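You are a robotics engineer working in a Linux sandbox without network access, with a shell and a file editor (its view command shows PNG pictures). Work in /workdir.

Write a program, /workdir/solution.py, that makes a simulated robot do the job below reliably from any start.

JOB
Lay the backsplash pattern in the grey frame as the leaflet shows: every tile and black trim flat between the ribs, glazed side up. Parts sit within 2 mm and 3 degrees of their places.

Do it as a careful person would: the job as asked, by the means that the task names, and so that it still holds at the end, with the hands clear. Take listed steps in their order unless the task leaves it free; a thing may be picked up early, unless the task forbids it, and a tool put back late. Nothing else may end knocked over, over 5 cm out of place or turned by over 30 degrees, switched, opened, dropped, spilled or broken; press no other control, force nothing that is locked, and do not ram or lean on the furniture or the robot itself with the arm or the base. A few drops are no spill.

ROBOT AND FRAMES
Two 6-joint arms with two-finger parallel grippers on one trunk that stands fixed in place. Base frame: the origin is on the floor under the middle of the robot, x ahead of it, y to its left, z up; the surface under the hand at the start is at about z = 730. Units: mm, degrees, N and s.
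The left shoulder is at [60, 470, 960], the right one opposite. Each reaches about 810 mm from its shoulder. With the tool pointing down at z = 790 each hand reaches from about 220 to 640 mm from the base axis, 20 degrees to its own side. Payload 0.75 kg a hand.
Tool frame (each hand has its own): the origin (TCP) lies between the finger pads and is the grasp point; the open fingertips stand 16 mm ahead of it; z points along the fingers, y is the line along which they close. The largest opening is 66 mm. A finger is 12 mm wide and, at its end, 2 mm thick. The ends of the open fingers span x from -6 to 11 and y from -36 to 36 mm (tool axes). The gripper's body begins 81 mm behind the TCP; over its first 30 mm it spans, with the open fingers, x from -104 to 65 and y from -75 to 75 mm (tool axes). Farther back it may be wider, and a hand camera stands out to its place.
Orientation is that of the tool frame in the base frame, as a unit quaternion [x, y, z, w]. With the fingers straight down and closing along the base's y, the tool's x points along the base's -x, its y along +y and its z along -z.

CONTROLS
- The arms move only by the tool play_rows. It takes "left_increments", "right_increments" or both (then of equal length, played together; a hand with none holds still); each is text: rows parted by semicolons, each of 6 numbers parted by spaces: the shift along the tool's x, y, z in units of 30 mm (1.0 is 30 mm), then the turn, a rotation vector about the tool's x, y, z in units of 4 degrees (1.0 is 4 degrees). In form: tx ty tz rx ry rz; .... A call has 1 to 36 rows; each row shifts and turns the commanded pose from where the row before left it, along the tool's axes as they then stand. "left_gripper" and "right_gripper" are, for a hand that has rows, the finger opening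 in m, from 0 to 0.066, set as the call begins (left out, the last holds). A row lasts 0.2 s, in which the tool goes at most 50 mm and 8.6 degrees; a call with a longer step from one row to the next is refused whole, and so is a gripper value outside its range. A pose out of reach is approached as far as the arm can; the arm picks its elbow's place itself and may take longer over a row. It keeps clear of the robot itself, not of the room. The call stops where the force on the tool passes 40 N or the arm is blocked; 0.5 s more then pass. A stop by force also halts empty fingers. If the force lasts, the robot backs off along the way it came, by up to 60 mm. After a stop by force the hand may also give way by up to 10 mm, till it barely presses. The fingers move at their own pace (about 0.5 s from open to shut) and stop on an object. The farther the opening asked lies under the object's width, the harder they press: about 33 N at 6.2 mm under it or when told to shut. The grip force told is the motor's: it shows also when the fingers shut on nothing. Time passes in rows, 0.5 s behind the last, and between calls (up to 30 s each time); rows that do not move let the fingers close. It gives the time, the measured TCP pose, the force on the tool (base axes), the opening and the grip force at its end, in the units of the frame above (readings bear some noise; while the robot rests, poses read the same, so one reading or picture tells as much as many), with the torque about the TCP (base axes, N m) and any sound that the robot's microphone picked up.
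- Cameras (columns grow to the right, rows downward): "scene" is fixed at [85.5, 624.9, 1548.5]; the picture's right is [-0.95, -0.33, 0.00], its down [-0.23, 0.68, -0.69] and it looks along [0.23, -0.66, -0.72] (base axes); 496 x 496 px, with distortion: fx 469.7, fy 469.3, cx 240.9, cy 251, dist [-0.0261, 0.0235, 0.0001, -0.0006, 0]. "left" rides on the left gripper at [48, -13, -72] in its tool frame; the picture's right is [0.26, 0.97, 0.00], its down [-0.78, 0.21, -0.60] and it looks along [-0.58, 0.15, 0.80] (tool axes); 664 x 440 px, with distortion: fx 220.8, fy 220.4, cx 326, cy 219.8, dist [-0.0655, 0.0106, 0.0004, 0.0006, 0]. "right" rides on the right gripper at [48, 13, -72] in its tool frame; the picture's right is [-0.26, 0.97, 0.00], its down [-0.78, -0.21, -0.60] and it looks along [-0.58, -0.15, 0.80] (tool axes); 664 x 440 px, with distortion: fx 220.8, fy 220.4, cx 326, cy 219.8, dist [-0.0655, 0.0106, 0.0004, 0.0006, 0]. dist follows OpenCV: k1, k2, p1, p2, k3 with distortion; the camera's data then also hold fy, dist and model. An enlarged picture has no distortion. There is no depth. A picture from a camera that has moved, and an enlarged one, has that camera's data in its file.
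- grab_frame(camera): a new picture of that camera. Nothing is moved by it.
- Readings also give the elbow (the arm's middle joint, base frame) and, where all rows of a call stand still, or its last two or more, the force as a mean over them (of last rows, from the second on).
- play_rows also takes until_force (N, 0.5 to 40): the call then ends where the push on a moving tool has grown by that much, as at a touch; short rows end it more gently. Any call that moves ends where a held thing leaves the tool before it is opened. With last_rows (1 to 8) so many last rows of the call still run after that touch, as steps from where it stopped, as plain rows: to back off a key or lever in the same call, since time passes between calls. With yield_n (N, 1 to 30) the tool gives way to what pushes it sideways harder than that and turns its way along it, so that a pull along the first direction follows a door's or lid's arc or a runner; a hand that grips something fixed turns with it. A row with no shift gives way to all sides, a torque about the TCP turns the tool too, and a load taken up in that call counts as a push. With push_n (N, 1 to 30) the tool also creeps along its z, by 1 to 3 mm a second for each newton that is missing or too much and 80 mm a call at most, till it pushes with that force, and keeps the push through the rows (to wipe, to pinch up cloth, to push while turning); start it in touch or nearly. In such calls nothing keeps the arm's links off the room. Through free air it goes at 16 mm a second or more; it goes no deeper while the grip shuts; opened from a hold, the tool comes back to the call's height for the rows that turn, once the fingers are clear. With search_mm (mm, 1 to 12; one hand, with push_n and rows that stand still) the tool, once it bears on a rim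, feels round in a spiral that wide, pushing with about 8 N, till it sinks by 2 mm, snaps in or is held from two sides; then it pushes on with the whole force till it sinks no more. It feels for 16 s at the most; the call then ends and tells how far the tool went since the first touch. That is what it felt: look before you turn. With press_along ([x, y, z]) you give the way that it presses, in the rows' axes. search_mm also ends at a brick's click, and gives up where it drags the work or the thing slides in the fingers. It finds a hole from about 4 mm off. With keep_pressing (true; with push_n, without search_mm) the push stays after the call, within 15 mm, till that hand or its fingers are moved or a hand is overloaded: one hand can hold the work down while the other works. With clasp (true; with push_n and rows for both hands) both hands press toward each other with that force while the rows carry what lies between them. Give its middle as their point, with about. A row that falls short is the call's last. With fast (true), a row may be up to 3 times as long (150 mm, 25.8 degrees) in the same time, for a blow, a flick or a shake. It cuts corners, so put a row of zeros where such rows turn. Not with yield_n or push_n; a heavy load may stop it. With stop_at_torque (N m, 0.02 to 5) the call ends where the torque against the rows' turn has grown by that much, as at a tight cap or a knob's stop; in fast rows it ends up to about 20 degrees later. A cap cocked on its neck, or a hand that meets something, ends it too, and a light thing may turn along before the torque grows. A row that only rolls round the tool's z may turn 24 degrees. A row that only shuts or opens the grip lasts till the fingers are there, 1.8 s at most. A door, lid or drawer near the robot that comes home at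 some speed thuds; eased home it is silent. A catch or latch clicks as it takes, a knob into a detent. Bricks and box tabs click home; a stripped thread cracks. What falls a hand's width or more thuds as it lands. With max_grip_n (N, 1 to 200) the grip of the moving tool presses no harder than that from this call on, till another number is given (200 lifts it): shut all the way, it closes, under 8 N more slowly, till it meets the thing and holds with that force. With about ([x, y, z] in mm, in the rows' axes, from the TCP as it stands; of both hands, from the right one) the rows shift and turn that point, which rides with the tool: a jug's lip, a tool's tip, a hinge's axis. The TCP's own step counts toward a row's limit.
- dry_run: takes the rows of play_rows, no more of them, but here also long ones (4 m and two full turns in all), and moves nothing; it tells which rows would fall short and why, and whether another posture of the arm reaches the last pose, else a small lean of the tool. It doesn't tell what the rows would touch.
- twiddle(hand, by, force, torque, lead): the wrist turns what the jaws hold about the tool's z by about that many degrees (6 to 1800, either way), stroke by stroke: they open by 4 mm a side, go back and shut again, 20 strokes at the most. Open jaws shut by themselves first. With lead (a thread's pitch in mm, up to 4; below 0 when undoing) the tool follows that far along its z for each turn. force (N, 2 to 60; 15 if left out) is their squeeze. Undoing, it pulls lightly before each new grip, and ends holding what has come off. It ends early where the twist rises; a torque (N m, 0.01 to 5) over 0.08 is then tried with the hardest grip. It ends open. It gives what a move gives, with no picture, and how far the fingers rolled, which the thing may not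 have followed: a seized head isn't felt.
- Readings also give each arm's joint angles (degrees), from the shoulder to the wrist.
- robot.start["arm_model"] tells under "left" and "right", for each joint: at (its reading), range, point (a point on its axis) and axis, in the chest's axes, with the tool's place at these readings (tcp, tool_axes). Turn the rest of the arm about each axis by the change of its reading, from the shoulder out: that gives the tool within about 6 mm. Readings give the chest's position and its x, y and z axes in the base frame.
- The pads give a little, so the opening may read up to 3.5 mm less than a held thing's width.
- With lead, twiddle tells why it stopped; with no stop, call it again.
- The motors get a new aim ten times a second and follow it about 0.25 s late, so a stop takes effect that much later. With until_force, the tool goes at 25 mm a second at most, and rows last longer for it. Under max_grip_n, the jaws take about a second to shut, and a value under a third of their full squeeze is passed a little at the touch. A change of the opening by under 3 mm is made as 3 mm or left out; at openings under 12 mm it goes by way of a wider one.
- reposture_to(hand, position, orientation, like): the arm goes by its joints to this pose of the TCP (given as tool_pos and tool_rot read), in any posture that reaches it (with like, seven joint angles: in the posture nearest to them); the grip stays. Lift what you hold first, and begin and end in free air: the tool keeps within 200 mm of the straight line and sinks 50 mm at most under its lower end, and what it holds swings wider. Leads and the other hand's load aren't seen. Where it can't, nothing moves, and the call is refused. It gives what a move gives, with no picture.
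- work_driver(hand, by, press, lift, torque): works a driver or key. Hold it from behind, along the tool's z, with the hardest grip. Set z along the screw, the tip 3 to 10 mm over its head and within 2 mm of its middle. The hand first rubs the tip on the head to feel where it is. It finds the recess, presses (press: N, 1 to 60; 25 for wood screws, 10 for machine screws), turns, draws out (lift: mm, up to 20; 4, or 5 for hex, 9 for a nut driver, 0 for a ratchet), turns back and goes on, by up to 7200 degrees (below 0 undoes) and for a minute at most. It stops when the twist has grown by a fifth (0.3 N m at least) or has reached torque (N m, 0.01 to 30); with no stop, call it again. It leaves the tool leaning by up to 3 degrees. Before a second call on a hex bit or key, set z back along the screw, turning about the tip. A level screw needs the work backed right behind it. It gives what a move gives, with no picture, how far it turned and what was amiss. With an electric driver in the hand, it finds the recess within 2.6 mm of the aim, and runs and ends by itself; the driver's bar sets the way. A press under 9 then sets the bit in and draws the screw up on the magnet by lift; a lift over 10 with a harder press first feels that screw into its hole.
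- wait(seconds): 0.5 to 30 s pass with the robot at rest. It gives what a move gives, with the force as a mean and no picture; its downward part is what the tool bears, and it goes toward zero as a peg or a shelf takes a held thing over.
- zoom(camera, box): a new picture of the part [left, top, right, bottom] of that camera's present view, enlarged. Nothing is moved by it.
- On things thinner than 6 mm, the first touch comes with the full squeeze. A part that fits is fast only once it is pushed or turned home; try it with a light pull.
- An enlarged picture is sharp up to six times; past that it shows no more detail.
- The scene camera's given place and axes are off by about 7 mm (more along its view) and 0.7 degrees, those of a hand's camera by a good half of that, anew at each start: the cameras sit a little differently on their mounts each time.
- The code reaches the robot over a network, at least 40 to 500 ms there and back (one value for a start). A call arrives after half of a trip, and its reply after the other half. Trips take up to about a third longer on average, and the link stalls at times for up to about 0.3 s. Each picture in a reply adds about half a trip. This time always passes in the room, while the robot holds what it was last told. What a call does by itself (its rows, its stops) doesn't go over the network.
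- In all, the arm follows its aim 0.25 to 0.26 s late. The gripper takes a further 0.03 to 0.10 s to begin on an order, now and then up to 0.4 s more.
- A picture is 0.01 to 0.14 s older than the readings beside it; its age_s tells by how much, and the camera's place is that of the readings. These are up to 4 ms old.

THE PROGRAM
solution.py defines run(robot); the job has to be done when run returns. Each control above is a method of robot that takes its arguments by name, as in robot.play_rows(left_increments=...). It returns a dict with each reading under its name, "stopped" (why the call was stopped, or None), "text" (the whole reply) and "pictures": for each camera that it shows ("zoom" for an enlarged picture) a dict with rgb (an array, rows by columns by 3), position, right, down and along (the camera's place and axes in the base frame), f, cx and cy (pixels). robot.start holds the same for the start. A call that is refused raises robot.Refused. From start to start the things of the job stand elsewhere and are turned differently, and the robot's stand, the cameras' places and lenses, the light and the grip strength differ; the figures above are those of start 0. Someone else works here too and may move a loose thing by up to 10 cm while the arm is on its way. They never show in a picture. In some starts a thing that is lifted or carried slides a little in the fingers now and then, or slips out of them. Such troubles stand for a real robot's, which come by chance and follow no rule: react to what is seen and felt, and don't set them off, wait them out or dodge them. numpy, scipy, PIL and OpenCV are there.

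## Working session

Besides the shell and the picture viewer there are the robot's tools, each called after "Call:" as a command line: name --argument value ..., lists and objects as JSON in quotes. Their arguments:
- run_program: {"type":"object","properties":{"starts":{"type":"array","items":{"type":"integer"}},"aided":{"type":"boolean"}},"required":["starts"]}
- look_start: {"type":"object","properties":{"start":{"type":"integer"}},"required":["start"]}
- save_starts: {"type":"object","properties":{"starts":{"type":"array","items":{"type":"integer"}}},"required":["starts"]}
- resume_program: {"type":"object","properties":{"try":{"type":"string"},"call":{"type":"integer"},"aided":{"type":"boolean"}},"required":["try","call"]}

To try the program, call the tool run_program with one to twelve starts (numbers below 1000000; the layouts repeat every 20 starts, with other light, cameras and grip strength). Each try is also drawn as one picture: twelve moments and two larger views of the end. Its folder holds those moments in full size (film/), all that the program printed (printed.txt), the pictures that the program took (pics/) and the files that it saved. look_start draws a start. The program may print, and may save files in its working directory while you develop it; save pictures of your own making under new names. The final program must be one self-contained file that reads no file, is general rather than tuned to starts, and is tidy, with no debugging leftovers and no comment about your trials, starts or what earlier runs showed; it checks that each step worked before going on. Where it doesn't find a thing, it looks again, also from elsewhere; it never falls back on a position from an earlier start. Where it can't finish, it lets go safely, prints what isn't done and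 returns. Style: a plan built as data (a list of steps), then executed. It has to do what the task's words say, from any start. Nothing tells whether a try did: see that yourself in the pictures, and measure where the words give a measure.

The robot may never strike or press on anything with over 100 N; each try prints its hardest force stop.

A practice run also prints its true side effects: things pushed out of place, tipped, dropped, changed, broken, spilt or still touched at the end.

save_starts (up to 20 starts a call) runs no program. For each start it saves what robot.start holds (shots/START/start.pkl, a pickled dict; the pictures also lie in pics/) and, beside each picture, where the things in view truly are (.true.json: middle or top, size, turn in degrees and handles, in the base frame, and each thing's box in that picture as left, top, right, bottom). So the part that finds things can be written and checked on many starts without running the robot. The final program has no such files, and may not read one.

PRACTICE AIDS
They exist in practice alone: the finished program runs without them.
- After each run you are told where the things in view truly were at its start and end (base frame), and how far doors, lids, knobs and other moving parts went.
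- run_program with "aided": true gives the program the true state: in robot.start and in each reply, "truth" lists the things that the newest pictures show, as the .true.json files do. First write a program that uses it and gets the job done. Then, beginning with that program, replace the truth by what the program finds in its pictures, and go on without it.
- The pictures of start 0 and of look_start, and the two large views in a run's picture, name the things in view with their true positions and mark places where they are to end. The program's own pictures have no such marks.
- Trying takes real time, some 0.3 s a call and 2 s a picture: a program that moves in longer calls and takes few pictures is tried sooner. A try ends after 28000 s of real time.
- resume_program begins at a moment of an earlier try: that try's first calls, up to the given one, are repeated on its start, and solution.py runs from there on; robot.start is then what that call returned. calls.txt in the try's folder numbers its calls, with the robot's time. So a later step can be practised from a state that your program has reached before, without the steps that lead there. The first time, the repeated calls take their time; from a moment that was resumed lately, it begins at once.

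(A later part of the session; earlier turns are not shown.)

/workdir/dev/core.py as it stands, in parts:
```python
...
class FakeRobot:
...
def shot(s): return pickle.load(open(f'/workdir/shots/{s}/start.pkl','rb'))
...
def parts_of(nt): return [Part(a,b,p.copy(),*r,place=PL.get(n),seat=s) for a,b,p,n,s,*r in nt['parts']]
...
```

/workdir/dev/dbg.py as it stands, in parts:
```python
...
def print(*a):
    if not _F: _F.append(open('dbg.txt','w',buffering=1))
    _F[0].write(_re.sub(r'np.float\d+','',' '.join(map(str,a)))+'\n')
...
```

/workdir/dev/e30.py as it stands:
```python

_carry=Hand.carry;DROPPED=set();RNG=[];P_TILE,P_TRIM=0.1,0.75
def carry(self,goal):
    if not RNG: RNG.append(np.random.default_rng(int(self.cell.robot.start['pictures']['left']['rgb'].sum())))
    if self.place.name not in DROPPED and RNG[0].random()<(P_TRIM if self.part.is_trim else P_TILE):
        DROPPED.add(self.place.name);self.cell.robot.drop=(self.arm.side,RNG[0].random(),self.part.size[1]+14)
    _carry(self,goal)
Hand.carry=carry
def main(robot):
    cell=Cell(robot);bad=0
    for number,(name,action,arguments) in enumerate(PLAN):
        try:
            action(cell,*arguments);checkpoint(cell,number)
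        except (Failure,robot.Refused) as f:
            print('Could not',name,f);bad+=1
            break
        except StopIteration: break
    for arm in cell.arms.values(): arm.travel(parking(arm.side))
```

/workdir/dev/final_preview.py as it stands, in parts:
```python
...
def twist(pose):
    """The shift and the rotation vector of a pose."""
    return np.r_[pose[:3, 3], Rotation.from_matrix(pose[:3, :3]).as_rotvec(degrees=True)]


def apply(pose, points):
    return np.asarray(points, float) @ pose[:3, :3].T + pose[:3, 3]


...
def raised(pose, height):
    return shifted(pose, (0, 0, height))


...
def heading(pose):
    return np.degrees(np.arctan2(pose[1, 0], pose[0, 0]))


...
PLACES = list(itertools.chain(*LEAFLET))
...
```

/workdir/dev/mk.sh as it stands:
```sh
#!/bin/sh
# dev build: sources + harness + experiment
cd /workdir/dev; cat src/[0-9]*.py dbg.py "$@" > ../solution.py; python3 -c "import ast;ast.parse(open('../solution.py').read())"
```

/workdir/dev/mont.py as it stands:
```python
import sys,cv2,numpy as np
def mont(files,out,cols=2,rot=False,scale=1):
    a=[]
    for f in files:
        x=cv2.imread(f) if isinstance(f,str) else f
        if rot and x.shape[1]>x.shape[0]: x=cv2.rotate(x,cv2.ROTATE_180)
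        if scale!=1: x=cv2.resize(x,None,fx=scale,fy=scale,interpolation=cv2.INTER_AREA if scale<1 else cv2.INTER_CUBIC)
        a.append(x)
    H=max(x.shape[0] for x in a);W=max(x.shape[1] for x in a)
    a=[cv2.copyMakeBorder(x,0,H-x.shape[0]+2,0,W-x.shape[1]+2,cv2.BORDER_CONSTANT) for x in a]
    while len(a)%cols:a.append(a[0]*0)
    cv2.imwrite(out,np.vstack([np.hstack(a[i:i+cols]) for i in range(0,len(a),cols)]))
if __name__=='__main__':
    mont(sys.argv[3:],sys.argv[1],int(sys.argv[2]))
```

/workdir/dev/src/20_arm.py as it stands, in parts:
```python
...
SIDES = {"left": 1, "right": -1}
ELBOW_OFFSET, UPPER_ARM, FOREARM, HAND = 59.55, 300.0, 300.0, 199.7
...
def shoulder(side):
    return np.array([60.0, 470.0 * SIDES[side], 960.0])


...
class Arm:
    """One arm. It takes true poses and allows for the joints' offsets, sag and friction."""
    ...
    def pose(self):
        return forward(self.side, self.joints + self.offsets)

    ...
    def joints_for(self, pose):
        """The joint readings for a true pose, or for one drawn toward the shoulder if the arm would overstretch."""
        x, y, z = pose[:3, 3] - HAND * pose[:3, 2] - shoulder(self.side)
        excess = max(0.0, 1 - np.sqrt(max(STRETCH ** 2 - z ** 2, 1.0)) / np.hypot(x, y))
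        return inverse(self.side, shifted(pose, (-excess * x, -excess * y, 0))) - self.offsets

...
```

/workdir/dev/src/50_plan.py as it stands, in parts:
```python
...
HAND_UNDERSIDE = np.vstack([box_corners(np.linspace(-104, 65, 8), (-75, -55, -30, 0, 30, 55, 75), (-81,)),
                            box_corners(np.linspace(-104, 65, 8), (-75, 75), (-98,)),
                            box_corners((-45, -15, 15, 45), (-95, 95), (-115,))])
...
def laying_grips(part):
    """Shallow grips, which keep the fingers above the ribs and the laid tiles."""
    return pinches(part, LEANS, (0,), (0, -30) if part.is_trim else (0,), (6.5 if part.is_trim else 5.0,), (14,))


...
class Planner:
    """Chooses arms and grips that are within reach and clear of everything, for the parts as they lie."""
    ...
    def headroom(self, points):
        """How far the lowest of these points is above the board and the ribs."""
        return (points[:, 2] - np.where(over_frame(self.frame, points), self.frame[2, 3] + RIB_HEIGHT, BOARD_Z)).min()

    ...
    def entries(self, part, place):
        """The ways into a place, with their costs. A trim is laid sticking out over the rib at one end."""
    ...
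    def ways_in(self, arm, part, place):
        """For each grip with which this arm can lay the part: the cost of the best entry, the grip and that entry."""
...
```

```bash
cd /workdir/dev; cp -r src src_old13; ./mk.sh e30.py
```

```text
(no output)
```

Call:
run_program --starts '[2095,2096,2097,2098,2099,2100,2101,2102,2103,2104,2105,2106]' --aided true

```text
start 2095: the program ran to its end; ended at 1529 s after 902 calls; force stops 0; side effects: none; picture: runs/047_start2095/film.png
truly, at the start (base frame, mm): setting frame middle [405.0, 40.0, 750.0], turned -90.0 degrees; long tile middle [355.0, 279.0, 748.0], turned 3.0 degrees; long tile middle [355.0, 445.0, 748.0], turned -2.0 degrees; long tile middle [473.0, 362.0, 748.0], turned 0.0 degrees; long tile middle [227.0, 294.0, 748.0], turned -172.0 degrees; square tile middle [395.0, -285.0, 748.0], turned -93.0 degrees; long tile middle [355.0, 362.0, 748.0], turned 3.0 degrees; long tile middle [473.0, 279.0, 748.0], turned -2.0 degrees; long tile middle [243.0, 375.0, 748.0], turned -18.0 degrees; long tile middle [473.0, 445.0, 748.0], turned 2.0 degrees; square tile middle [315.0, -365.0, 748.0], turned -93.0 degrees; square tile middle [235.0, -285.0, 748.0], turned -87.0 degrees; square tile middle [395.0, -365.0, 748.0], turned -92.0 degrees; square tile middle [475.0, -285.0, 748.0], turned -90.0 degrees; square tile middle [235.0, -365.0, 748.0], turned -88.0 degrees; square tile middle [475.0, -365.0, 748.0], turned -93.0 degrees
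truly, at the end (base frame, mm): setting frame middle [405.0, 40.0, 750.0], turned -90.0 degrees; long tile middle [429.0, -8.0, 760.0], turned -90.0 degrees; long tile middle [357.0, 160.0, 760.0], turned 0.0 degrees; long tile middle [357.0, 16.0, 760.0], turned 0.0 degrees; long tile middle [333.0, -56.0, 760.0], turned 90.0 degrees; square tile middle [381.0, 111.0, 760.0], turned 0.0 degrees; long tile middle [333.0, 88.0, 760.0], turned -90.0 degrees; long tile middle [405.0, 64.0, 760.0], turned 0.0 degrees; long tile middle [405.0, -80.0, 760.0], turned 180.0 degrees; square tile middle [381.0, -33.0, 760.0], turned 0.0 degrees; square tile middle [477.0, 112.0, 760.0], turned 0.0 degrees; square tile middle [477.0, 15.0, 760.0], turned 0.0 degrees; square tile middle [477.0, -80.0, 760.0], turned 0.0 degrees; square tile middle [477.0, -32.0, 760.0], turned -91.0 degrees; square tile middle [477.0, 63.0, 760.0], turned -90.0 degrees; long trim middle [510.0, 40.0, 764.0], turned -90.0 degrees
calls 902 s 1968

start 2096: the program ran to its end; ended at 3442 s after 1557 calls; force stops 0; side effects: none; picture: runs/047_start2096/film.png
truly, at the start (base frame, mm): setting frame middle [455.0, 40.0, 750.0], turned -90.0 degrees; long tile middle [405.0, 279.0, 748.0], turned 3.0 degrees; long tile middle [405.0, 445.0, 748.0], turned -2.0 degrees; long tile middle [523.0, 362.0, 748.0], turned 0.0 degrees; long tile middle [287.0, 279.0, 748.0], turned 2.0 degrees; square tile middle [445.0, -285.0, 748.0], turned -93.0 degrees; long tile middle [405.0, 362.0, 748.0], turned 3.0 degrees; long tile middle [530.0, 289.0, 748.0], turned 171.0 degrees; long tile middle [287.0, 362.0, 748.0], turned 0.0 degrees; long tile middle [523.0, 445.0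, 748.0], turned 2.0 degrees; square tile middle [365.0, -365.0, 748.0], turned -93.0 degrees; square tile middle [285.0, -285.0, 748.0], turned -87.0 degrees; square tile middle [445.0, -365.0, 748.0], turned -92.0 degrees; square tile middle [525.0, -285.0, 748.0], turned -90.0 degrees; square tile middle [285.0, -365.0, 748.0], turned -88.0 degrees; square tile middle [525.0, -365.0, 748.0], turned -93.0 degrees
truly, at the end (base frame, mm): setting frame middle [455.0, 40.0, 750.0], turned -90.0 degrees; long tile middle [383.0, 87.0, 760.0], turned -90.0 degrees; long tile middle [407.0, 16.0, 760.0], turned 0.0 degrees; long tile middle [407.0, 160.0, 760.0], turned 0.0 degrees; long tile middle [383.0, -56.0, 760.0], turned -90.0 degrees; square tile middle [431.0, 111.0, 760.0], turned -1.0 degrees; long tile middle [479.0, -8.0, 760.0], turned -89.0 degrees; long tile middle [455.0, 63.0, 760.0], turned 180.0 degrees; long tile middle [455.0, -80.0, 760.0], turned -180.0 degrees; long tile middle [479.0, 136.0, 760.0], turned -90.0 degrees; square tile middle [431.0, -33.0, 760.0], turned 1.0 degrees; square tile middle [527.0, 160.0, 760.0], turned -90.0 degrees; square tile middle [527.0, 112.0, 760.0], turned -90.0 degrees; square tile middle [527.0, 16.0, 760.0], turned 0.0 degrees; square tile middle [527.0, -81.0, 760.0], turned -90.0 degrees; square tile middle [527.0, -32.0, 760.0], turned -90.0 degrees
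calls 1557 s 3600

start 2097: the program ran to its end; ended at 198 s after 87 calls; force stops 0; side effects: none; picture: runs/047_start2097/film.png
truly, at the start (base frame, mm): setting frame middle [555.0, 40.0, 750.0], turned -90.0 degrees; long tile middle [505.0, 279.0, 748.0], turned 3.0 degrees; long tile middle [505.0, 445.0, 748.0], turned -2.0 degrees; long tile middle [623.0, 362.0, 748.0], turned 0.0 degrees; long tile middle [387.0, 279.0, 748.0], turned 2.0 degrees; square tile middle [564.0, -278.0, 748.0], turned -171.0 degrees; long tile middle [505.0, 362.0, 748.0], turned 3.0 degrees; long tile middle [623.0, 279.0, 748.0], turned -2.0 degrees; long tile middle [387.0, 362.0, 748.0], turned 0.0 degrees; long tile middle [623.0, 445.0, 748.0], turned 2.0 degrees; square tile middle [468.0, -375.0, 748.0], turned -43.0 degrees; square tile middle [367.0, -294.0, 748.0], turned 127.0 degrees; square tile middle [545.0, -365.0, 748.0], turned -92.0 degrees; square tile middle [645.0, -278.0, 748.0], turned -98.0 degrees; square tile middle [385.0, -365.0, 748.0], turned -88.0 degrees; square tile middle [625.0, -365.0, 748.0], turned -93.0 degrees
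truly, at the end (base frame, mm): setting frame middle [555.0, 40.0, 750.0], turned -90.0 degrees; long tile middle [505.0, 279.0, 748.0], turned 3.0 degrees; long tile middle [505.0, 445.0, 748.0], turned -2.0 degrees; long tile middle [623.0, 362.0, 748.0], turned 0.0 degrees; long tile middle [387.0, 279.0, 748.0], turned 2.0 degrees; square tile middle [564.0, -278.0, 748.0], turned -171.0 degrees; long tile middle [505.0, 362.0, 748.0], turned 3.0 degrees; long tile middle [623.0, 279.0, 748.0], turned -2.0 degrees; long tile middle [387.0, 362.0, 748.0], turned 0.0 degrees; long tile middle [623.0, 445.0, 748.0], turned 2.0 degrees; square tile middle [468.0, -375.0, 748.0], turned -43.0 degrees; square tile middle [367.0, -294.0, 748.0], turned 127.0 degrees; square tile middle [545.0, -365.0, 748.0], turned -92.0 degrees; square tile middle [645.0, -278.0, 748.0], turned -98.0 degrees; square tile middle [385.0, -365.0, 748.0], turned -88.0 degrees; square tile middle [625.0, -365.0, 748.0], turned -93.0 degrees
calls 87 s 253

start 2098: the program ran to its end; ended at 1558 s after 940 calls; force stops 0; side effects: none; picture: runs/047_start2098/film.png
truly, at the start (base frame, mm): setting frame middle [505.0, -10.0, 750.0], turned -90.0 degrees; long tile middle [455.0, 229.0, 748.0], turned 3.0 degrees; long tile middle [450.0, 382.0, 748.0], turned -2.0 degrees; long tile middle [573.0, 312.0, 748.0], turned 0.0 degrees; long tile middle [337.0, 229.0, 748.0], turned 2.0 degrees; square tile middle [495.0, -335.0, 748.0], turned -93.0 degrees; long tile middle [455.0, 312.0, 748.0], turned 3.0 degrees; long tile middle [573.0, 229.0, 748.0], turned -2.0 degrees; long tile middle [337.0, 312.0, 748.0], turned 0.0 degrees; long tile middle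 [573.0, 395.0, 748.0], turned 2.0 degrees; square tile middle [415.0, -415.0, 748.0], turned -93.0 degrees; square tile middle [335.0, -335.0, 748.0], turned -87.0 degrees; square tile middle [495.0, -415.0, 748.0], turned -92.0 degrees; square tile middle [557.0, -319.0, 748.0], turned -11.0 degrees; square tile middle [335.0, -415.0, 748.0], turned -88.0 degrees; square tile middle [575.0, -415.0, 748.0], turned -93.0 degrees
truly, at the end (base frame, mm): setting frame middle [505.0, -10.0, 750.0], turned -90.0 degrees; long tile middle [433.0, 38.0, 760.0], turned -90.0 degrees; long tile middle [457.0, -34.0, 760.0], turned 180.0 degrees; long tile middle [457.0, 110.0, 760.0], turned 0.0 degrees; long tile middle [433.0, -106.0, 760.0], turned -90.0 degrees; square tile middle [481.0, 62.0, 760.0], turned 0.0 degrees; long tile middle [529.0, -58.0, 760.0], turned -90.0 degrees; long tile middle [505.0, 14.0, 760.0], turned 0.0 degrees; long tile middle [505.0, -130.0, 760.0], turned 180.0 degrees; long tile middle [529.0, 86.0, 760.0], turned -90.0 degrees; square tile middle [481.0, -82.0, 760.0], turned -90.0 degrees; square tile middle [577.0, 110.0, 760.0], turned -1.0 degrees; square tile middle [577.0, 62.0, 760.0], turned 0.0 degrees; square tile middle [577.0, 14.0, 760.0], turned 0.0 degrees; square tile middle [577.0, -130.0, 760.0], turned -90.0 degrees; square tile middle [577.0, -82.0, 760.0], turned -90.0 degrees
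calls 940 s 2011

start 2099: the program ran to its end; ended at 1814 s after 940 calls; force stops 0; side effects: none; picture: runs/047_start2099/film.png
truly, at the start (base frame, mm): setting frame middle [505.0, -10.0, 750.0], turned -90.0 degrees; long tile middle [455.0, 229.0, 748.0], turned 3.0 degrees; long tile middle [455.0, 395.0, 748.0], turned -2.0 degrees; long tile middle [573.0, 312.0, 748.0], turned 0.0 degrees; long tile middle [337.0, 229.0, 748.0], turned 2.0 degrees; square tile middle [498.0, -327.0, 748.0], turned 67.0 degrees; long tile middle [455.0, 312.0, 748.0], turned 3.0 degrees; long tile middle [573.0, 229.0, 748.0], turned -2.0 degrees; long tile middle [337.0, 312.0, 748.0], turned 0.0 degrees; long tile middle [573.0, 410.0, 748.0], turned 82.0 degrees; square tile middle [415.0, -415.0, 748.0], turned -93.0 degrees; square tile middle [350.0, -322.0, 748.0], turned 70.0 degrees; square tile middle [495.0, -415.0, 748.0], turned -92.0 degrees; square tile middle [575.0, -335.0, 748.0], turned -90.0 degrees; square tile middle [335.0, -415.0, 748.0], turned -88.0 degrees; square tile middle [575.0, -415.0, 748.0], turned -93.0 degrees
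truly, at the end (base frame, mm): setting frame middle [504.0, -10.0, 750.0], turned -90.0 degrees; long tile middle [529.0, 85.0, 760.0], turned -90.0 degrees; long tile middle [457.0, -34.0, 760.0], turned 180.0 degrees; long tile middle [456.0, 110.0, 760.0], turned 0.0 degrees; long tile middle [528.0, -59.0, 760.0], turned -90.0 degrees; square tile middle [481.0, 62.0, 760.0], turned 180.0 degrees; long tile middle [433.0, 38.0, 760.0], turned -90.0 degrees; long tile middle [505.0, 14.0, 760.0], turned 0.0 degrees; long tile middle [504.0, -130.0, 760.0], turned 180.0 degrees; long tile middle [433.0, -106.0, 760.0], turned -90.0 degrees; square tile middle [480.0, -83.0, 760.0], turned -90.0 degrees; square tile middle [576.0, 110.0, 760.0], turned 180.0 degrees; square tile middle [576.0, 62.0, 760.0], turned 0.0 degrees; square tile middle [576.0, 14.0, 760.0], turned -90.0 degrees; square tile middle [576.0, -130.0, 760.0], turned -90.0 degrees; square tile middle [576.0, -82.0, 760.0], turned -90.0 degrees
calls 940 s 2173

start 2100: the program ran to its end; ended at 1558 s after 822 calls; force stops 0; side effects: none; picture: runs/047_start2100/film.png
truly, at the start (base frame, mm): setting frame middle [405.0, -60.0, 750.0], turned -90.0 degrees; long tile middle [355.0, 179.0, 748.0], turned 3.0 degrees; long tile middle [355.0, 345.0, 748.0], turned -2.0 degrees; long tile middle [473.0, 262.0, 748.0], turned 0.0 degrees; long tile middle [237.0, 179.0, 748.0], turned 2.0 degrees; square tile middle [396.0, -371.0, 748.0], turned -119.0 degrees; long tile middle [355.0, 262.0, 748.0], turned 3.0 degrees; long tile middle [473.0, 179.0, 748.0], turned -2.0 degrees; long tile middle [237.0, 262.0, 748.0], turned 0.0 degrees; long tile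 middle [473.0, 345.0, 748.0], turned 2.0 degrees; square tile middle [315.0, -465.0, 748.0], turned -93.0 degrees; square tile middle [235.0, -385.0, 748.0], turned -87.0 degrees; square tile middle [395.0, -465.0, 748.0], turned -92.0 degrees; square tile middle [485.0, -373.0, 748.0], turned 118.0 degrees; square tile middle [235.0, -465.0, 748.0], turned -88.0 degrees; square tile middle [475.0, -465.0, 748.0], turned -93.0 degrees
truly, at the end (base frame, mm): setting frame middle [405.0, -60.0, 750.0], turned -90.0 degrees; long tile middle [333.0, -12.0, 760.0], turned -90.0 degrees; long tile middle [357.0, -84.0, 760.0], turned 179.0 degrees; long tile middle [357.0, 60.0, 760.0], turned 0.0 degrees; long tile middle [333.0, -156.0, 760.0], turned 90.0 degrees; square tile middle [381.0, -132.0, 760.0], turned 1.0 degrees; long tile middle [429.0, -108.0, 760.0], turned -90.0 degrees; long tile middle [405.0, -36.0, 760.0], turned -1.0 degrees; long tile middle [405.0, -180.0, 760.0], turned 180.0 degrees; long tile middle [429.0, 36.0, 760.0], turned -90.0 degrees; square tile middle [381.0, 12.0, 760.0], turned 0.0 degrees; square tile middle [477.0, -180.0, 760.0], turned 0.0 degrees; square tile middle [477.0, 12.0, 760.0], turned 0.0 degrees; square tile middle [477.0, -36.0, 760.0], turned 90.0 degrees; square tile middle [477.0, -84.0, 760.0], turned 0.0 degrees; square tile middle [477.0, -132.0, 760.0], turned 0.0 degrees
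calls 822 s 1863

start 2101: the program ran to its end; ended at 1368 s after 915 calls; force stops 0; side effects: none; picture: runs/047_start2101/film.png
truly, at the start (base frame, mm): setting frame middle [505.0, -10.0, 750.0], turned -90.0 degrees; long tile middle [455.0, 229.0, 748.0], turned 3.0 degrees; long tile middle [436.0, 404.0, 748.0], turned -75.0 degrees; long tile middle [573.0, 312.0, 748.0], turned 0.0 degrees; long tile middle [337.0, 229.0, 748.0], turned 2.0 degrees; square tile middle [495.0, -335.0, 748.0], turned -93.0 degrees; long tile middle [455.0, 312.0, 748.0], turned 3.0 degrees; long tile middle [573.0, 229.0, 748.0], turned -2.0 degrees; long tile middle [337.0, 312.0, 748.0], turned 0.0 degrees; long tile middle [573.0, 395.0, 748.0], turned 2.0 degrees; square tile middle [415.0, -415.0, 748.0], turned -93.0 degrees; square tile middle [335.0, -335.0, 748.0], turned -87.0 degrees; square tile middle [495.0, -415.0, 748.0], turned -92.0 degrees; square tile middle [575.0, -335.0, 748.0], turned -90.0 degrees; square tile middle [323.0, -420.0, 748.0], turned -116.0 degrees; square tile middle [575.0, -415.0, 748.0], turned -93.0 degrees
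truly, at the end (base frame, mm): setting frame middle [505.0, -10.0, 750.0], turned -90.0 degrees; long tile middle [433.0, 38.0, 760.0], turned -90.0 degrees; long tile middle [457.0, -34.0, 760.0], turned -180.0 degrees; long tile middle [458.0, 110.0, 760.0], turned 0.0 degrees; long tile middle [433.0, -106.0, 760.0], turned -90.0 degrees; square tile middle [481.0, 62.0, 760.0], turned -1.0 degrees; long tile middle [529.0, -58.0, 760.0], turned -90.0 degrees; long tile middle [506.0, 14.0, 760.0], turned 0.0 degrees; long tile middle [505.0, -130.0, 760.0], turned -180.0 degrees; long tile middle [529.0, 86.0, 760.0], turned -90.0 degrees; square tile middle [481.0, -82.0, 760.0], turned -90.0 degrees; square tile middle [577.0, 110.0, 760.0], turned 0.0 degrees; square tile middle [577.0, 62.0, 760.0], turned 0.0 degrees; square tile middle [577.0, 14.0, 760.0], turned -91.0 degrees; square tile middle [577.0, -131.0, 760.0], turned -90.0 degrees; square tile middle [577.0, -82.0, 760.0], turned 180.0 degrees
calls 915 s 1778

start 2102: the program ran to its end; ended at 1659 s after 994 calls; force stops 0; side effects: none; picture: runs/047_start2102/film.png
truly, at the start (base frame, mm): setting frame middle [455.0, 90.0, 750.0], turned -90.0 degrees; long tile middle [405.0, 329.0, 748.0], turned 3.0 degrees; long tile middle [405.0, 495.0, 748.0], turned -2.0 degrees; long tile middle [523.0, 412.0, 748.0], turned 0.0 degrees; long tile middle [287.0, 329.0, 748.0], turned 2.0 degrees; square tile middle [445.0, -235.0, 748.0], turned -93.0 degrees; long tile middle [405.0, 412.0, 748.0], turned 3.0 degrees; long tile middle [523.0, 329.0, 748.0], turned -2.0 degrees; long tile middle [287.0, 412.0, 748.0], turned 0.0 degrees; long tile middle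 [537.0, 497.0, 748.0], turned -7.0 degrees; square tile middle [365.0, -315.0, 748.0], turned -93.0 degrees; square tile middle [268.0, -226.0, 748.0], turned 174.0 degrees; square tile middle [445.0, -315.0, 748.0], turned -92.0 degrees; square tile middle [525.0, -235.0, 748.0], turned -90.0 degrees; square tile middle [285.0, -315.0, 748.0], turned -88.0 degrees; square tile middle [525.0, -315.0, 748.0], turned -93.0 degrees
truly, at the end (base frame, mm): setting frame middle [455.0, 90.0, 750.0], turned -90.0 degrees; long tile middle [383.0, 138.0, 760.0], turned -90.0 degrees; long tile middle [407.0, 66.0, 760.0], turned 0.0 degrees; long tile middle [407.0, 210.0, 760.0], turned 0.0 degrees; long tile middle [383.0, -6.0, 760.0], turned -90.0 degrees; square tile middle [431.0, 162.0, 760.0], turned 0.0 degrees; long tile middle [479.0, 186.0, 760.0], turned -90.0 degrees; long tile middle [455.0, 114.0, 760.0], turned 0.0 degrees; long tile middle [455.0, -30.0, 760.0], turned -180.0 degrees; long tile middle [479.0, 42.0, 760.0], turned -90.0 degrees; square tile middle [431.0, 18.0, 760.0], turned -90.0 degrees; square tile middle [527.0, 114.0, 760.0], turned 90.0 degrees; square tile middle [527.0, 162.0, 760.0], turned -90.0 degrees; square tile middle [526.0, -30.0, 760.0], turned -90.0 degrees; square tile middle [527.0, 210.0, 760.0], turned -90.0 degrees; square tile middle [527.0, 17.0, 760.0], turned 0.0 degrees
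calls 994 s 2033

start 2103: the program ran to its end; ended at 1730 s after 933 calls; force stops 0; side effects: none; picture: runs/047_start2103/film.png
truly, at the start (base frame, mm): setting frame middle [405.0, 40.0, 750.0], turned -90.0 degrees; long tile middle [355.0, 279.0, 748.0], turned 3.0 degrees; long tile middle [355.0, 445.0, 748.0], turned -2.0 degrees; long tile middle [473.0, 362.0, 748.0], turned 0.0 degrees; long tile middle [237.0, 279.0, 748.0], turned 2.0 degrees; square tile middle [407.0, -271.0, 748.0], turned -122.0 degrees; long tile middle [355.0, 362.0, 748.0], turned 3.0 degrees; long tile middle [473.0, 279.0, 748.0], turned -2.0 degrees; long tile middle [237.0, 362.0, 748.0], turned 0.0 degrees; long tile middle [473.0, 445.0, 748.0], turned 2.0 degrees; square tile middle [315.0, -365.0, 748.0], turned -93.0 degrees; square tile middle [235.0, -285.0, 748.0], turned -87.0 degrees; square tile middle [395.0, -365.0, 748.0], turned -92.0 degrees; square tile middle [475.0, -285.0, 748.0], turned -90.0 degrees; square tile middle [235.0, -365.0, 748.0], turned -88.0 degrees; square tile middle [475.0, -365.0, 748.0], turned -93.0 degrees
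truly, at the end (base frame, mm): setting frame middle [405.0, 40.0, 750.0], turned -90.0 degrees; long tile middle [333.0, -56.0, 760.0], turned -90.0 degrees; long tile middle [358.0, 16.0, 760.0], turned 0.0 degrees; long tile middle [357.0, 159.0, 760.0], turned 0.0 degrees; long tile middle [429.0, 135.0, 760.0], turned -90.0 degrees; square tile middle [382.0, 112.0, 760.0], turned -90.0 degrees; long tile middle [429.0, -9.0, 760.0], turned -90.0 degrees; long tile middle [405.0, 64.0, 760.0], turned 0.0 degrees; long tile middle [406.0, -80.0, 760.0], turned 180.0 degrees; long tile middle [334.0, 87.0, 760.0], turned -90.0 degrees; square tile middle [381.0, -32.0, 760.0], turned 0.0 degrees; square tile middle [477.0, -32.0, 760.0], turned -90.0 degrees; square tile middle [477.0, 16.0, 760.0], turned 0.0 degrees; square tile middle [477.0, -80.0, 760.0], turned 0.0 degrees; long trim middle [509.0, 39.0, 764.0], turned -90.0 degrees; short trim middle [406.0, -113.0, 764.0], turned 0.0 degrees
calls 933 s 2066

start 2104: the program ran to its end; ended at 428 s after 204 calls; force stops 0; side effects: none; picture: runs/047_start2104/film.png
truly, at the start (base frame, mm): setting frame middle [555.0, 90.0, 750.0], turned -90.0 degrees; long tile middle [505.0, 329.0, 748.0], turned 3.0 degrees; long tile middle [505.0, 495.0, 748.0], turned -2.0 degrees; long tile middle [635.0, 408.0, 748.0], turned -167.0 degrees; long tile middle [387.0, 329.0, 748.0], turned 2.0 degrees; square tile middle [551.0, -255.0, 748.0], turned -5.0 degrees; long tile middle [505.0, 412.0, 748.0], turned 3.0 degrees; long tile middle [623.0, 329.0, 748.0], turned -2.0 degrees; long tile middle [387.0, 412.0, 748.0], turned 0.0 degrees; long tile middle [623.0,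 495.0, 748.0], turned 2.0 degrees; square tile middle [465.0, -315.0, 748.0], turned -93.0 degrees; square tile middle [393.0, -247.0, 748.0], turned 46.0 degrees; square tile middle [539.0, -323.0, 748.0], turned -6.0 degrees; square tile middle [625.0, -235.0, 748.0], turned -90.0 degrees; square tile middle [385.0, -315.0, 748.0], turned -88.0 degrees; square tile middle [625.0, -315.0, 748.0], turned -93.0 degrees
truly, at the end (base frame, mm): setting frame middle [555.0, 90.0, 750.0], turned -90.0 degrees; long tile middle [505.0, 329.0, 748.0], turned 3.0 degrees; long tile middle [505.0, 495.0, 748.0], turned -2.0 degrees; long tile middle [635.0, 408.0, 748.0], turned -167.0 degrees; long tile middle [387.0, 329.0, 748.0], turned 2.0 degrees; square tile middle [551.0, -255.0, 748.0], turned -5.0 degrees; long tile middle [505.0, 412.0, 748.0], turned 3.0 degrees; long tile middle [623.0, 329.0, 748.0], turned -2.0 degrees; long tile middle [387.0, 412.0, 748.0], turned 0.0 degrees; long tile middle [623.0, 495.0, 748.0], turned 2.0 degrees; square tile middle [465.0, -315.0, 748.0], turned -93.0 degrees; square tile middle [393.0, -247.0, 748.0], turned 46.0 degrees; square tile middle [627.0, 18.0, 760.0], turned 90.0 degrees; square tile middle [630.0, -30.0, 763.0], turned -90.0 degrees; square tile middle [385.0, -315.0, 748.0], turned -88.0 degrees; square tile middle [625.0, -315.0, 748.0], turned -93.0 degrees
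calls 204 s 512

start 2105: the program ran to its end; ended at 1597 s after 911 calls; force stops 0; side effects: none; picture: runs/047_start2105/film.png
truly, at the start (base frame, mm): setting frame middle [455.0, 40.0, 750.0], turned -90.0 degrees; long tile middle [405.0, 279.0, 748.0], turned 3.0 degrees; long tile middle [405.0, 445.0, 748.0], turned -2.0 degrees; long tile middle [523.0, 362.0, 748.0], turned 0.0 degrees; long tile middle [306.0, 274.0, 748.0], turned 88.0 degrees; square tile middle [445.0, -285.0, 748.0], turned -93.0 degrees; long tile middle [405.0, 362.0, 748.0], turned 3.0 degrees; long tile middle [523.0, 279.0, 748.0], turned -2.0 degrees; long tile middle [285.0, 376.0, 748.0], turned 177.0 degrees; long tile middle [523.0, 445.0, 748.0], turned 2.0 degrees; square tile middle [365.0, -365.0, 748.0], turned -93.0 degrees; square tile middle [289.0, -275.0, 748.0], turned 176.0 degrees; square tile middle [445.0, -365.0, 748.0], turned -92.0 degrees; square tile middle [540.0, -277.0, 748.0], turned -132.0 degrees; square tile middle [285.0, -365.0, 748.0], turned -88.0 degrees; square tile middle [525.0, -365.0, 748.0], turned -93.0 degrees
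truly, at the end (base frame, mm): setting frame middle [455.0, 40.0, 750.0], turned -90.0 degrees; long tile middle [383.0, 88.0, 760.0], turned -90.0 degrees; long tile middle [407.0, 16.0, 760.0], turned 0.0 degrees; long tile middle [408.0, 160.0, 760.0], turned 0.0 degrees; long tile middle [383.0, -56.0, 760.0], turned 90.0 degrees; square tile middle [431.0, 112.0, 760.0], turned 0.0 degrees; long tile middle [479.0, -8.0, 760.0], turned -90.0 degrees; long tile middle [455.0, 64.0, 760.0], turned 0.0 degrees; long tile middle [455.0, -80.0, 760.0], turned -1.0 degrees; long tile middle [479.0, 136.0, 760.0], turned -90.0 degrees; square tile middle [431.0, -32.0, 760.0], turned 0.0 degrees; square tile middle [528.0, 159.0, 760.0], turned 90.0 degrees; square tile middle [527.0, 112.0, 760.0], turned -90.0 degrees; square tile middle [527.0, 16.0, 760.0], turned -91.0 degrees; square tile middle [528.0, -80.0, 760.0], turned -90.0 degrees; square tile middle [527.0, -32.0, 760.0], turned -90.0 degrees
calls 911 s 1932

start 2106: the program ran to its end; ended at 1305 s after 879 calls; force stops 0; side effects: none; picture: runs/047_start2106/film.png
truly, at the start (base frame, mm): setting frame middle [405.0, -60.0, 750.0], turned -90.0 degrees; long tile middle [355.0, 179.0, 748.0], turned 3.0 degrees; long tile middle [355.0, 345.0, 748.0], turned -2.0 degrees; long tile middle [473.0, 262.0, 748.0], turned 0.0 degrees; long tile middle [237.0, 179.0, 748.0], turned 2.0 degrees; square tile middle [395.0, -385.0, 748.0], turned -93.0 degrees; long tile middle [355.0, 262.0, 748.0], turned 3.0 degrees; long tile middle [473.0, 179.0, 748.0], turned -2.0 degrees; long tile middle [237.0, 262.0, 748.0], turned 0.0 degrees; long tile middle [462.0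, 356.0, 748.0], turned -87.0 degrees; square tile middle [315.0, -465.0, 748.0], turned -93.0 degrees; square tile middle [235.0, -385.0, 748.0], turned -87.0 degrees; square tile middle [382.0, -474.0, 748.0], turned 114.0 degrees; square tile middle [475.0, -385.0, 748.0], turned -90.0 degrees; square tile middle [235.0, -465.0, 748.0], turned -88.0 degrees; square tile middle [475.0, -465.0, 748.0], turned -93.0 degrees
truly, at the end (base frame, mm): setting frame middle [405.0, -60.0, 750.0], turned -90.0 degrees; long tile middle [429.0, 36.0, 760.0], turned -90.0 degrees; long tile middle [357.0, -84.0, 760.0], turned 180.0 degrees; long tile middle [357.0, 60.0, 760.0], turned 0.0 degrees; long tile middle [333.0, -155.0, 760.0], turned 90.0 degrees; square tile middle [381.0, -132.0, 760.0], turned -90.0 degrees; long tile middle [333.0, -12.0, 760.0], turned -90.0 degrees; long tile middle [405.0, -36.0, 760.0], turned 0.0 degrees; long tile middle [405.0, -180.0, 760.0], turned 0.0 degrees; long tile middle [429.0, -108.0, 760.0], turned -90.0 degrees; square tile middle [381.0, 12.0, 760.0], turned 1.0 degrees; square tile middle [477.0, -180.0, 760.0], turned 0.0 degrees; square tile middle [477.0, -131.0, 760.0], turned -180.0 degrees; square tile middle [477.0, -36.0, 760.0], turned -90.0 degrees; square tile middle [477.0, -84.0, 760.0], turned 0.0 degrees; square tile middle [477.0, 12.0, 760.0], turned 0.0 degrees
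calls 879 s 1733
```

```bash
cd /workdir/runs; for d in 047_start*; do echo "== $d: inj $(grep -c 'INJECTED' $d/dbg.txt) slips $(grep -c '\[stopped\].*left the tool' $d/dbg.txt) standups $(grep -c 'STEP.*stand_up' $d/dbg.txt) miss $(grep -c 'other hand did not' $d/dbg.txt)"; grep -A12 "Traceback" $d/dbg.txt | tail -8; grep "Could not" $d/dbg.txt; done
```

```text
== 047_start2095: inj 5 slips 0 standups 3 miss 0
== 047_start2096: inj 5 slips 0 standups 1 miss 0
Could not lay the near trim no part for the near trim is within reach
== 047_start2097: inj 0 slips 0 standups 0 miss 0
Could not lay the far row of tiles no part for the blue square tile at row 1, column 4 is within reach
== 047_start2098: inj 3 slips 1 standups 0 miss 0
== 047_start2099: inj 4 slips 1 standups 2 miss 0
== 047_start2100: inj 4 slips 0 standups 1 miss 0
== 047_start2101: inj 5 slips 0 standups 1 miss 0
== 047_start2102: inj 7 slips 3 standups 1 miss 0
== 047_start2103: inj 5 slips 0 standups 0 miss 0
== 047_start2104: inj 1 slips 0 standups 0 miss 0
Could not lay the far row of tiles no part for the blue square tile at row 1, column 6 is within reach
== 047_start2105: inj 6 slips 0 standups 2 miss 0
== 047_start2106: inj 5 slips 1 standups 2 miss 0
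```

```bash
cd /workdir/runs; grep -v "locate" 047_start2097/dbg.txt | cut -c1-170 | head -70; echo; grep -v "locate\|frame \|found" 047_start2104/dbg.txt | cut -c1-200 | tail -50
```

```text
   fingers [ 3.87 -1.17 -1.99  0.36 -0.01 -0.57] [0.9, 0.9, 0.98, 0.98]
   fingers [ 3.82 -0.99 -6.42 -0.23  0.08 -0.27] [0.98, 0.98, 0.97, 0.97]
   frame left 565 602 moved [ 11.41 -13.78  -3.47   0.4    1.69   2.56]
   frame left 544 566 moved [-0.1  -1.98  0.84 -0.31  0.1  -0.01]
   frame left 480 498 moved [ 0.32  0.97 -0.25 -0.05 -0.07  0.03]
   frame right 483 539 moved [-10.15   4.7    2.14   2.39  -0.48  -1.53]
   frame right 540 578 moved [ 0.5   1.82  1.49  0.27 -0.21 -0.12]
   frame right 542 565 moved [ 1.05 -0.55 -0.54  0.03  0.06 -0.06]
   frame left 517 565 moved [-0.2  -0.42  0.04  0.04  0.03 -0.03]
   board [551.69  31.91] frame [556.75  32.73] [0.7, 0.7]
checkpoint 0 call 20
      found green long 0 [627.7  353.23 753.81   0.11   0.   179.37]
      found green long 0 [511.46 437.11 753.62   0.07   0.02 177.32]
      found green long 0 [393.29 355.62 753.8    0.     0.   179.39]
      found white long 0 [628.25 435.61 753.89   0.     0.06   1.25]
      found white long 0 [510.76 354.5  753.93  -0.01   0.04   2.34]
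      found green long 0 [626.59 270.12 753.7    0.1   -0.   177.47]
      found white long 0 [509.56 271.42 753.79  -0.     0.02   2.4 ]
      found blue square 0 [ 380.3  -363.65  753.81    0.05   -0.02   91.26]
      found blue square 0 [ 363.04 -293.86  753.74    0.02   -0.05  126.93]
      found yellow square 0 [ 462.86 -374.73  754.05   -0.     -0.    137.33]
      found white long 0 [389.14 272.6  754.01   0.13   0.06   1.42]
      found black long trim 0 [396.42  37.85 762.01  -0.     0.    89.39]
      found black long trim 0 [353.22  35.59 761.64  -0.02   0.02  89.45]
      found blue square 0 [ 639.32 -284.39  753.93    0.03    0.    171.25]
      found blue square 0 [ 460.85 -289.27  753.84    0.01    0.01   92.31]
      found yellow square 0 [ 558.96 -283.52  753.97    0.      0.      8.02]
      found white square 0 [ 618.71 -370.58  753.95    0.05   -0.    176.23]
      found white square 0 [ 539.38 -369.58  753.89    0.04   -0.    177.38]
      found black short trim 0 [ 542.55 -221.54  761.8     0.05   -0.    179.43]
      found black short trim 0 [ 543.12 -175.54  761.82    0.05   -0.    179.34]
   survey missing {} 20
checkpoint 1 call 33
   frame left 617 713 moved [-1.11 -0.94  0.62  0.25 -0.12 -0.04]
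   frame right 8 8 moved [-0.1   0.19  0.11 -0.01  0.   -0.  ]
   frame right 12 14 moved [ 1.43 -0.05  0.55 -0.04 -0.1  -0.02]
      found blue square 0 [ 641.12 -285.99  753.27   -1.11    0.31  171.29]
   frame right 32 33 moved [-0.36  0.13  0.88  0.05 -0.01 -0.03]
   frame right 95 146 moved [ 0.14  1.03  0.71 -0.05 -0.04 -0.02]
      found blue square 0 [ 460.19 -291.41  752.84   -0.53   -0.66   92.26]
   frame right 22 22 moved [ 0.01 -0.02  0.41  0.02  0.03 -0.03]
   frame right 93 128 moved [ 0.21  1.18 -0.14 -0.27  0.06  0.02]
      found blue square 0 [ 495.24 -304.18  752.13   -0.72   -1.4    90.22]
   frame right 0 0 moved [ 0.  0.  0.  0.  0. -0.]
   frame right 0 0 moved [ 0.  0.  0. -0. -0. -0.]
      found blue square 0 [ 379.73 -370.21  753.39    0.03   -0.5     1.16]
   survey missing {} 20
   frame left 618 711 moved [-0.14 -0.59  0.52  0.26 -0.12  0.  ]
   frame right 0 0 moved [ 0.  0.  0. -0. -0.  0.]
   frame right 3 3 moved [ 0.01  0.24  0.43 -0.03  0.01 -0.01]
      found blue square 0 [ 379.51 -370.01  753.45   -0.36   -0.42   91.21]
   frame right 22 22 moved [-0.07 -0.39 -0.29  0.04 -0.02 -0.  ]
   frame right 82 106 moved [ 0.21  0.1  -1.16 -0.13  0.08  0.03]
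      found blue square 0 [ 361.47 -299.26  754.04    0.21   -0.11   36.82]
   frame right 5 5 moved [-0.28  0.24  0.1  -0.01  0.   -0.01]
   frame right 12 15 moved [ 1.99 -1.27  0.59 -0.04 -0.09  0.03]
      found blue square 0 [ 641.66 -286.5   754.57   -0.78   -0.51   81.18]
   frame right 24 24 moved [ 0.02 -0.06  0.25  0.02 -0.01  0.  ]
   frame right 95 131 moved [ 0.65  0.9   0.37 -0.19  0.02  0.04]
      found blue square 0 [ 495.76 -303.93  752.96    0.08   -0.89    0.17]
   survey missing {} 20
Could not lay the far row of tiles no part for the blue square tile at row 1, column 4 is within reach
calls 87 real s 253 robot s 198.4

   fingers [ 5.88 -1.56 -9.45  0.08 -0.1   0.33] [0.96, 0.96, 0.98, 0.98]
   fingers [-7.62 -3.34  4.27  0.15  0.32 -0.35] [0.92, 0.92, 1.0, 1.0]
checkpoint 0 call 20
   survey missing {} 20
checkpoint 1 call 33
   STEP white square tile at row 1, column 5 put_down right 22/0/0/8.0 call 33 
   part 84 84 moved [ 0.93  2.75 -0.78  0.16 -1.02  0.43] 216.0
   part 84 84 moved [ 0.01  0.13 -0.06  0.01 -0.38  0.03] 206.0
   grasp miss [-1.05  0.18  0.43 -0.07  0.07 -0.12]
   held 45 47 moved [-2.3   0.04  1.34 -0.02 -0.    0.12] 44.0
   held 56 56 moved [-0.05  0.05  0.01  0.06  0.08  0.13] 44.0
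   STEP white square tile at row 1, column 5 lay left 38/0/0/5.0 call 47 (array([-1,  1]), 21, 0, (3.5))
   part 84 84 moved [-3.59 -2.81  0.74 -0.37 -1.03 -0.37] 364.0
   part 84 84 moved [-0.29 -0.22 -0.46  0.13 -0.06  0.04] 219.0
   grasp miss [ 0.64  0.24  1.    0.14 -0.01  0.08]
   held 56 57 moved [ 0.41  0.03 -0.11  0.06 -0.   -0.5 ] 44.0
white square tile at row 1, column 5: the left arm stopped on its way: INJECTED drop
   survey missing {} 20
   STEP white square tile at row 1, column 5 lay left 38/0/0/5.0 call 76 (array([-1,  1]), 21, 0, (3.5))
   part 84 84 moved [ 0.68  1.37 -0.57 -0.11 -0.52 -0.  ] 275.0
   part 84 84 moved [ 0.12 -0.07 -0.22  0.19  0.01  0.16] 278.0
   grasp miss [-1.25  0.86 -1.49  0.17 -0.33 -0.27]
   held 43 62 moved [ 0.03  0.02 -0.27  0.45 -0.64 -0.36] 43.8
   held 51 62 moved [ 0.04 -0.12 -0.07 -0.03  0.12 -0.07] 43.8
   gap above [3.55 1.57 7.69]
   held 49 61 moved [ 0.12 -0.05 -0.07 -0.13 -0.06 -0.2 ] 43.8
   gap landed [5.37 2.96 1.99] [-0.47 -0.41 -0.29] [-0.09 -0.56 -0.19 -0.29  0.05  0.38]
   gap [2.78 0.56 1.17] aimed [ 2.37 -0.04  0.8 ] [-0.22 -0.12  0.08] [-0.07 -2.87  0.18  0.21 -0.01  0.04]
   gap [0.19 0.12 1.74] aimed [-0.22 -0.7   0.8 ] [-0.37 -0.06 -0.22] [-0.06 -2.69 -0.12  0.4   0.03 -0.29]
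   held 48 61 moved [ 0.05 -0.01 -0.02 -0.08 -0.09 -0.11] 43.8
   gap seated [0.2  0.45 1.59]
   STEP blue square tile at row 1, column 6 lay right 31/0/0/5.0 call 107 (array([-1, -1]), 21, 0, (3.5))
   part 84 84 moved [ 1.17  3.86  0.56  0.15 -1.1   0.38] 180.0
   part 84 84 moved [ 0.05  0.22 -0.08 -0.06 -0.11 -0.01] 149.0
   grasp miss [-1.48 -0.85  0.35 -0.03 -0.08  0.46]
   held 58 58 moved [-1.9   0.01  1.   -0.05 -0.13  0.45] 43.8
   held 57 58 moved [-0.14  0.02  0.15  0.01 -0.15  0.04] 43.8
   gap above [ 4.48  3.24 11.99]
   held 58 58 moved [-0.07  0.06  0.05  0.11 -0.04  0.1 ] 43.8
   gap landed [5.04 2.57 1.78] [ 0.17 -0.54  0.17] [-0.1  -0.65 -0.57  0.16 -0.21 -0.27]
   gap [3.06 1.06 1.82] aimed [ 2.04 -0.43  0.8 ] [-0.14 -0.25  0.39] [-0.32 -2.44  0.55  0.31 -0.39 -0.12]
   gap [1.52 0.15 1.75] aimed [ 0.06 -0.7   0.8 ] [-0.03 -0.16  0.37] [-0.3  -2.4   0.47 -0.4  -0.31  0.54]
   gap [0.41 0.07 1.73] aimed [-0.7 -0.2  0.8] [ 0.03 -0.22  0.03] [-0.09 -2.22  0.11 -0.1  -0.2  -0.06]
   held 58 58 moved [-0.14  0.03  0.09  0.03  0.01  0.04] 43.8
   gap seated [0.58 0.29 1.86]
   survey missing {} 20
   survey missing {} 20
Could not lay the far row of tiles no part for the blue square tile at row 1, column 6 is within reach
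calls 204 real s 512 robot s 427.5
```

```bash
cd /workdir/dev; cat > q117.py <<'EOF'
from core import *
def state(run,st,n=None):
    log,notes=pickle.load(open(f'/workdir/runs/{run:03d}_start{st}/log.pkl','rb'))
    notes=[x for x in notes if n is None or x['n']<=n];arms=[]
    for h in SIDES:
        a=Arm(FakeRobot(shot(0)),h);a.offsets=[x for x in notes if x['side']==h][-1]['off'];arms.append(a)
    return arms,notes[-1]['frame'],parts_of(notes[-1])
if __name__=='__main__':
  arms,F,P=state(47,2097)
  print(twist(F),[a.offsets for a in arms])
  pl=Planner(arms,F,F,P,Counter());part=next(p for p in P if p.kind==('blue','square'))
  for k in range(6):
    place=PLACES[k];print(place.name,(F@place.pose)[:2,3],[[(w[1].lean,round(w[0])) for w in pl.ways_in(a,part,place)] for a in arms])
  place=PLACES[3]
  for a in arms:
    out=[]
    for c,e in pl.entries(part,place):
        for g in laying_grips(part)[-1:]:
            t=F@e.pose(part,(*e.slack,0))@g.tool;j=a.joints_for(t);w=norm(t[:3,3]-HAND*t[:3,2]-shoulder(a.side))
            out.append((w,e.toward,e.roll,round(heading(e.seat)),j.round(1),a.joints_for(raised(t,32)).round(1),pl.headroom(apply(t,HAND_UNDERSIDE)).round(1)))
    for o in sorted(out,key=first)[:6]: print(a.side,*o)
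EOF
python3 q117.py
```

```text
[555.6   33.47 753.5    0.     0.    -0.51] [array([-1.13, -0.09,  0.19,  1.01, -1.77,  1.66]), array([-0.28, -0.15,  0.13, -1.24,  1.85, -0.98])]
blue square tile at row 1, column 1 [628.66 152.83] [[(16, 7), (22, 3), (0, 28), (8, 21), (27, 3), (31, 3), (35, 3), (38, 3)], []]
white square tile at row 1, column 2 [628.23 104.83] [[(27, 6), (31, 4), (22, 13), (35, 5), (16, 25), (38, 4), (8, 35)], []]
blue square tile at row 1, column 3 [627.81  56.83] [[(38, 11), (35, 15), (31, 19), (27, 25), (22, 33)], []]
blue square tile at row 1, column 4 [627.38   8.83] [[(38, 40)], []]
white square tile at row 1, column 5 [626.96 -39.16] [[], [(35, 23), (31, 28), (38, 21), (27, 33)]]
blue square tile at row 1, column 6 [626.53 -87.16] [[], [(31, 7), (27, 12), (35, 5), (22, 19), (38, 5), (16, 30)]]
left 583.2625356067438 [-1  1] 21 0 [-42.   67.   42.4  30.9  31.  -74. ] [-42.   63.4  43.2  28.5  33.3 -71.2] 14.9
left 591.4094388147417 [-1  1] 17 0 [-42.8  69.8  36.1  30.7  37.3 -70.8] [-42.8  66.3  37.   28.9  39.6 -68.5] 19.4
left 597.54044882621 [1 1] 21 0 [-40.1  71.   30.   10.9  43.6 -55.8] [-40.1  67.9  30.   10.2  46.6 -54.9] 33.0
left 598.9810911347386 [-1 -1] 21 -90 [-31.   73.9  28.3 -39.8  45.8  84.5] [-31.   70.1  29.7 -38.3  47.6  82.4] 14.9
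left 599.8783605376307 [-1  1] 13 0 [-43.7  74.   27.1  30.2  44.6 -66.9] [-43.7  70.4  28.3  28.9  46.7 -65.1] 23.8
left 606.0811998746583 [1 1] 17 0 [-41.   72.2  27.   13.9  48.2 -56.1] [-41.   69.1  27.   13.2  51.1 -55.1] 37.6
right 596.4290978979699 [-1 -1] 21 0 [ 44.9  72.5  31.3 -28.6  33.5  71.6] [ 44.9  68.8  32.5 -27.   35.7  69.6] 14.9
right 604.9608729517527 [-1 -1] 17 0 [ 45.7  74.3  27.  -29.4  38.9  69.5] [ 45.7  71.3  27.  -27.7  41.5  67.3] 19.4
right 607.0447666080523 [-1  1] 21 90 [ 34.   74.6  27.   38.   41.1 -81.6] [ 34.   71.5  27.   36.1  43.6 -79. ] 14.9
right 609.8891118674675 [ 1 -1] 21 0 [ 43.   72.5  27.  -12.4  42.   58.1] [ 43.   69.5  27.  -11.7  45.   57.1] 33.0
right 613.8034351686147 [-1 -1] 13 0 [ 46.5  74.2  27.  -31.6  42.3  69. ] [ 46.5  71.1  27.  -30.   44.9  66.7] 23.8
right 616.6820515799691 [1 1] 21 90 [ 36.1  72.5  27.   22.9  45.2 -70. ] [ 36.1  69.5  27.   21.9  48.  -68.5] 33.0
```

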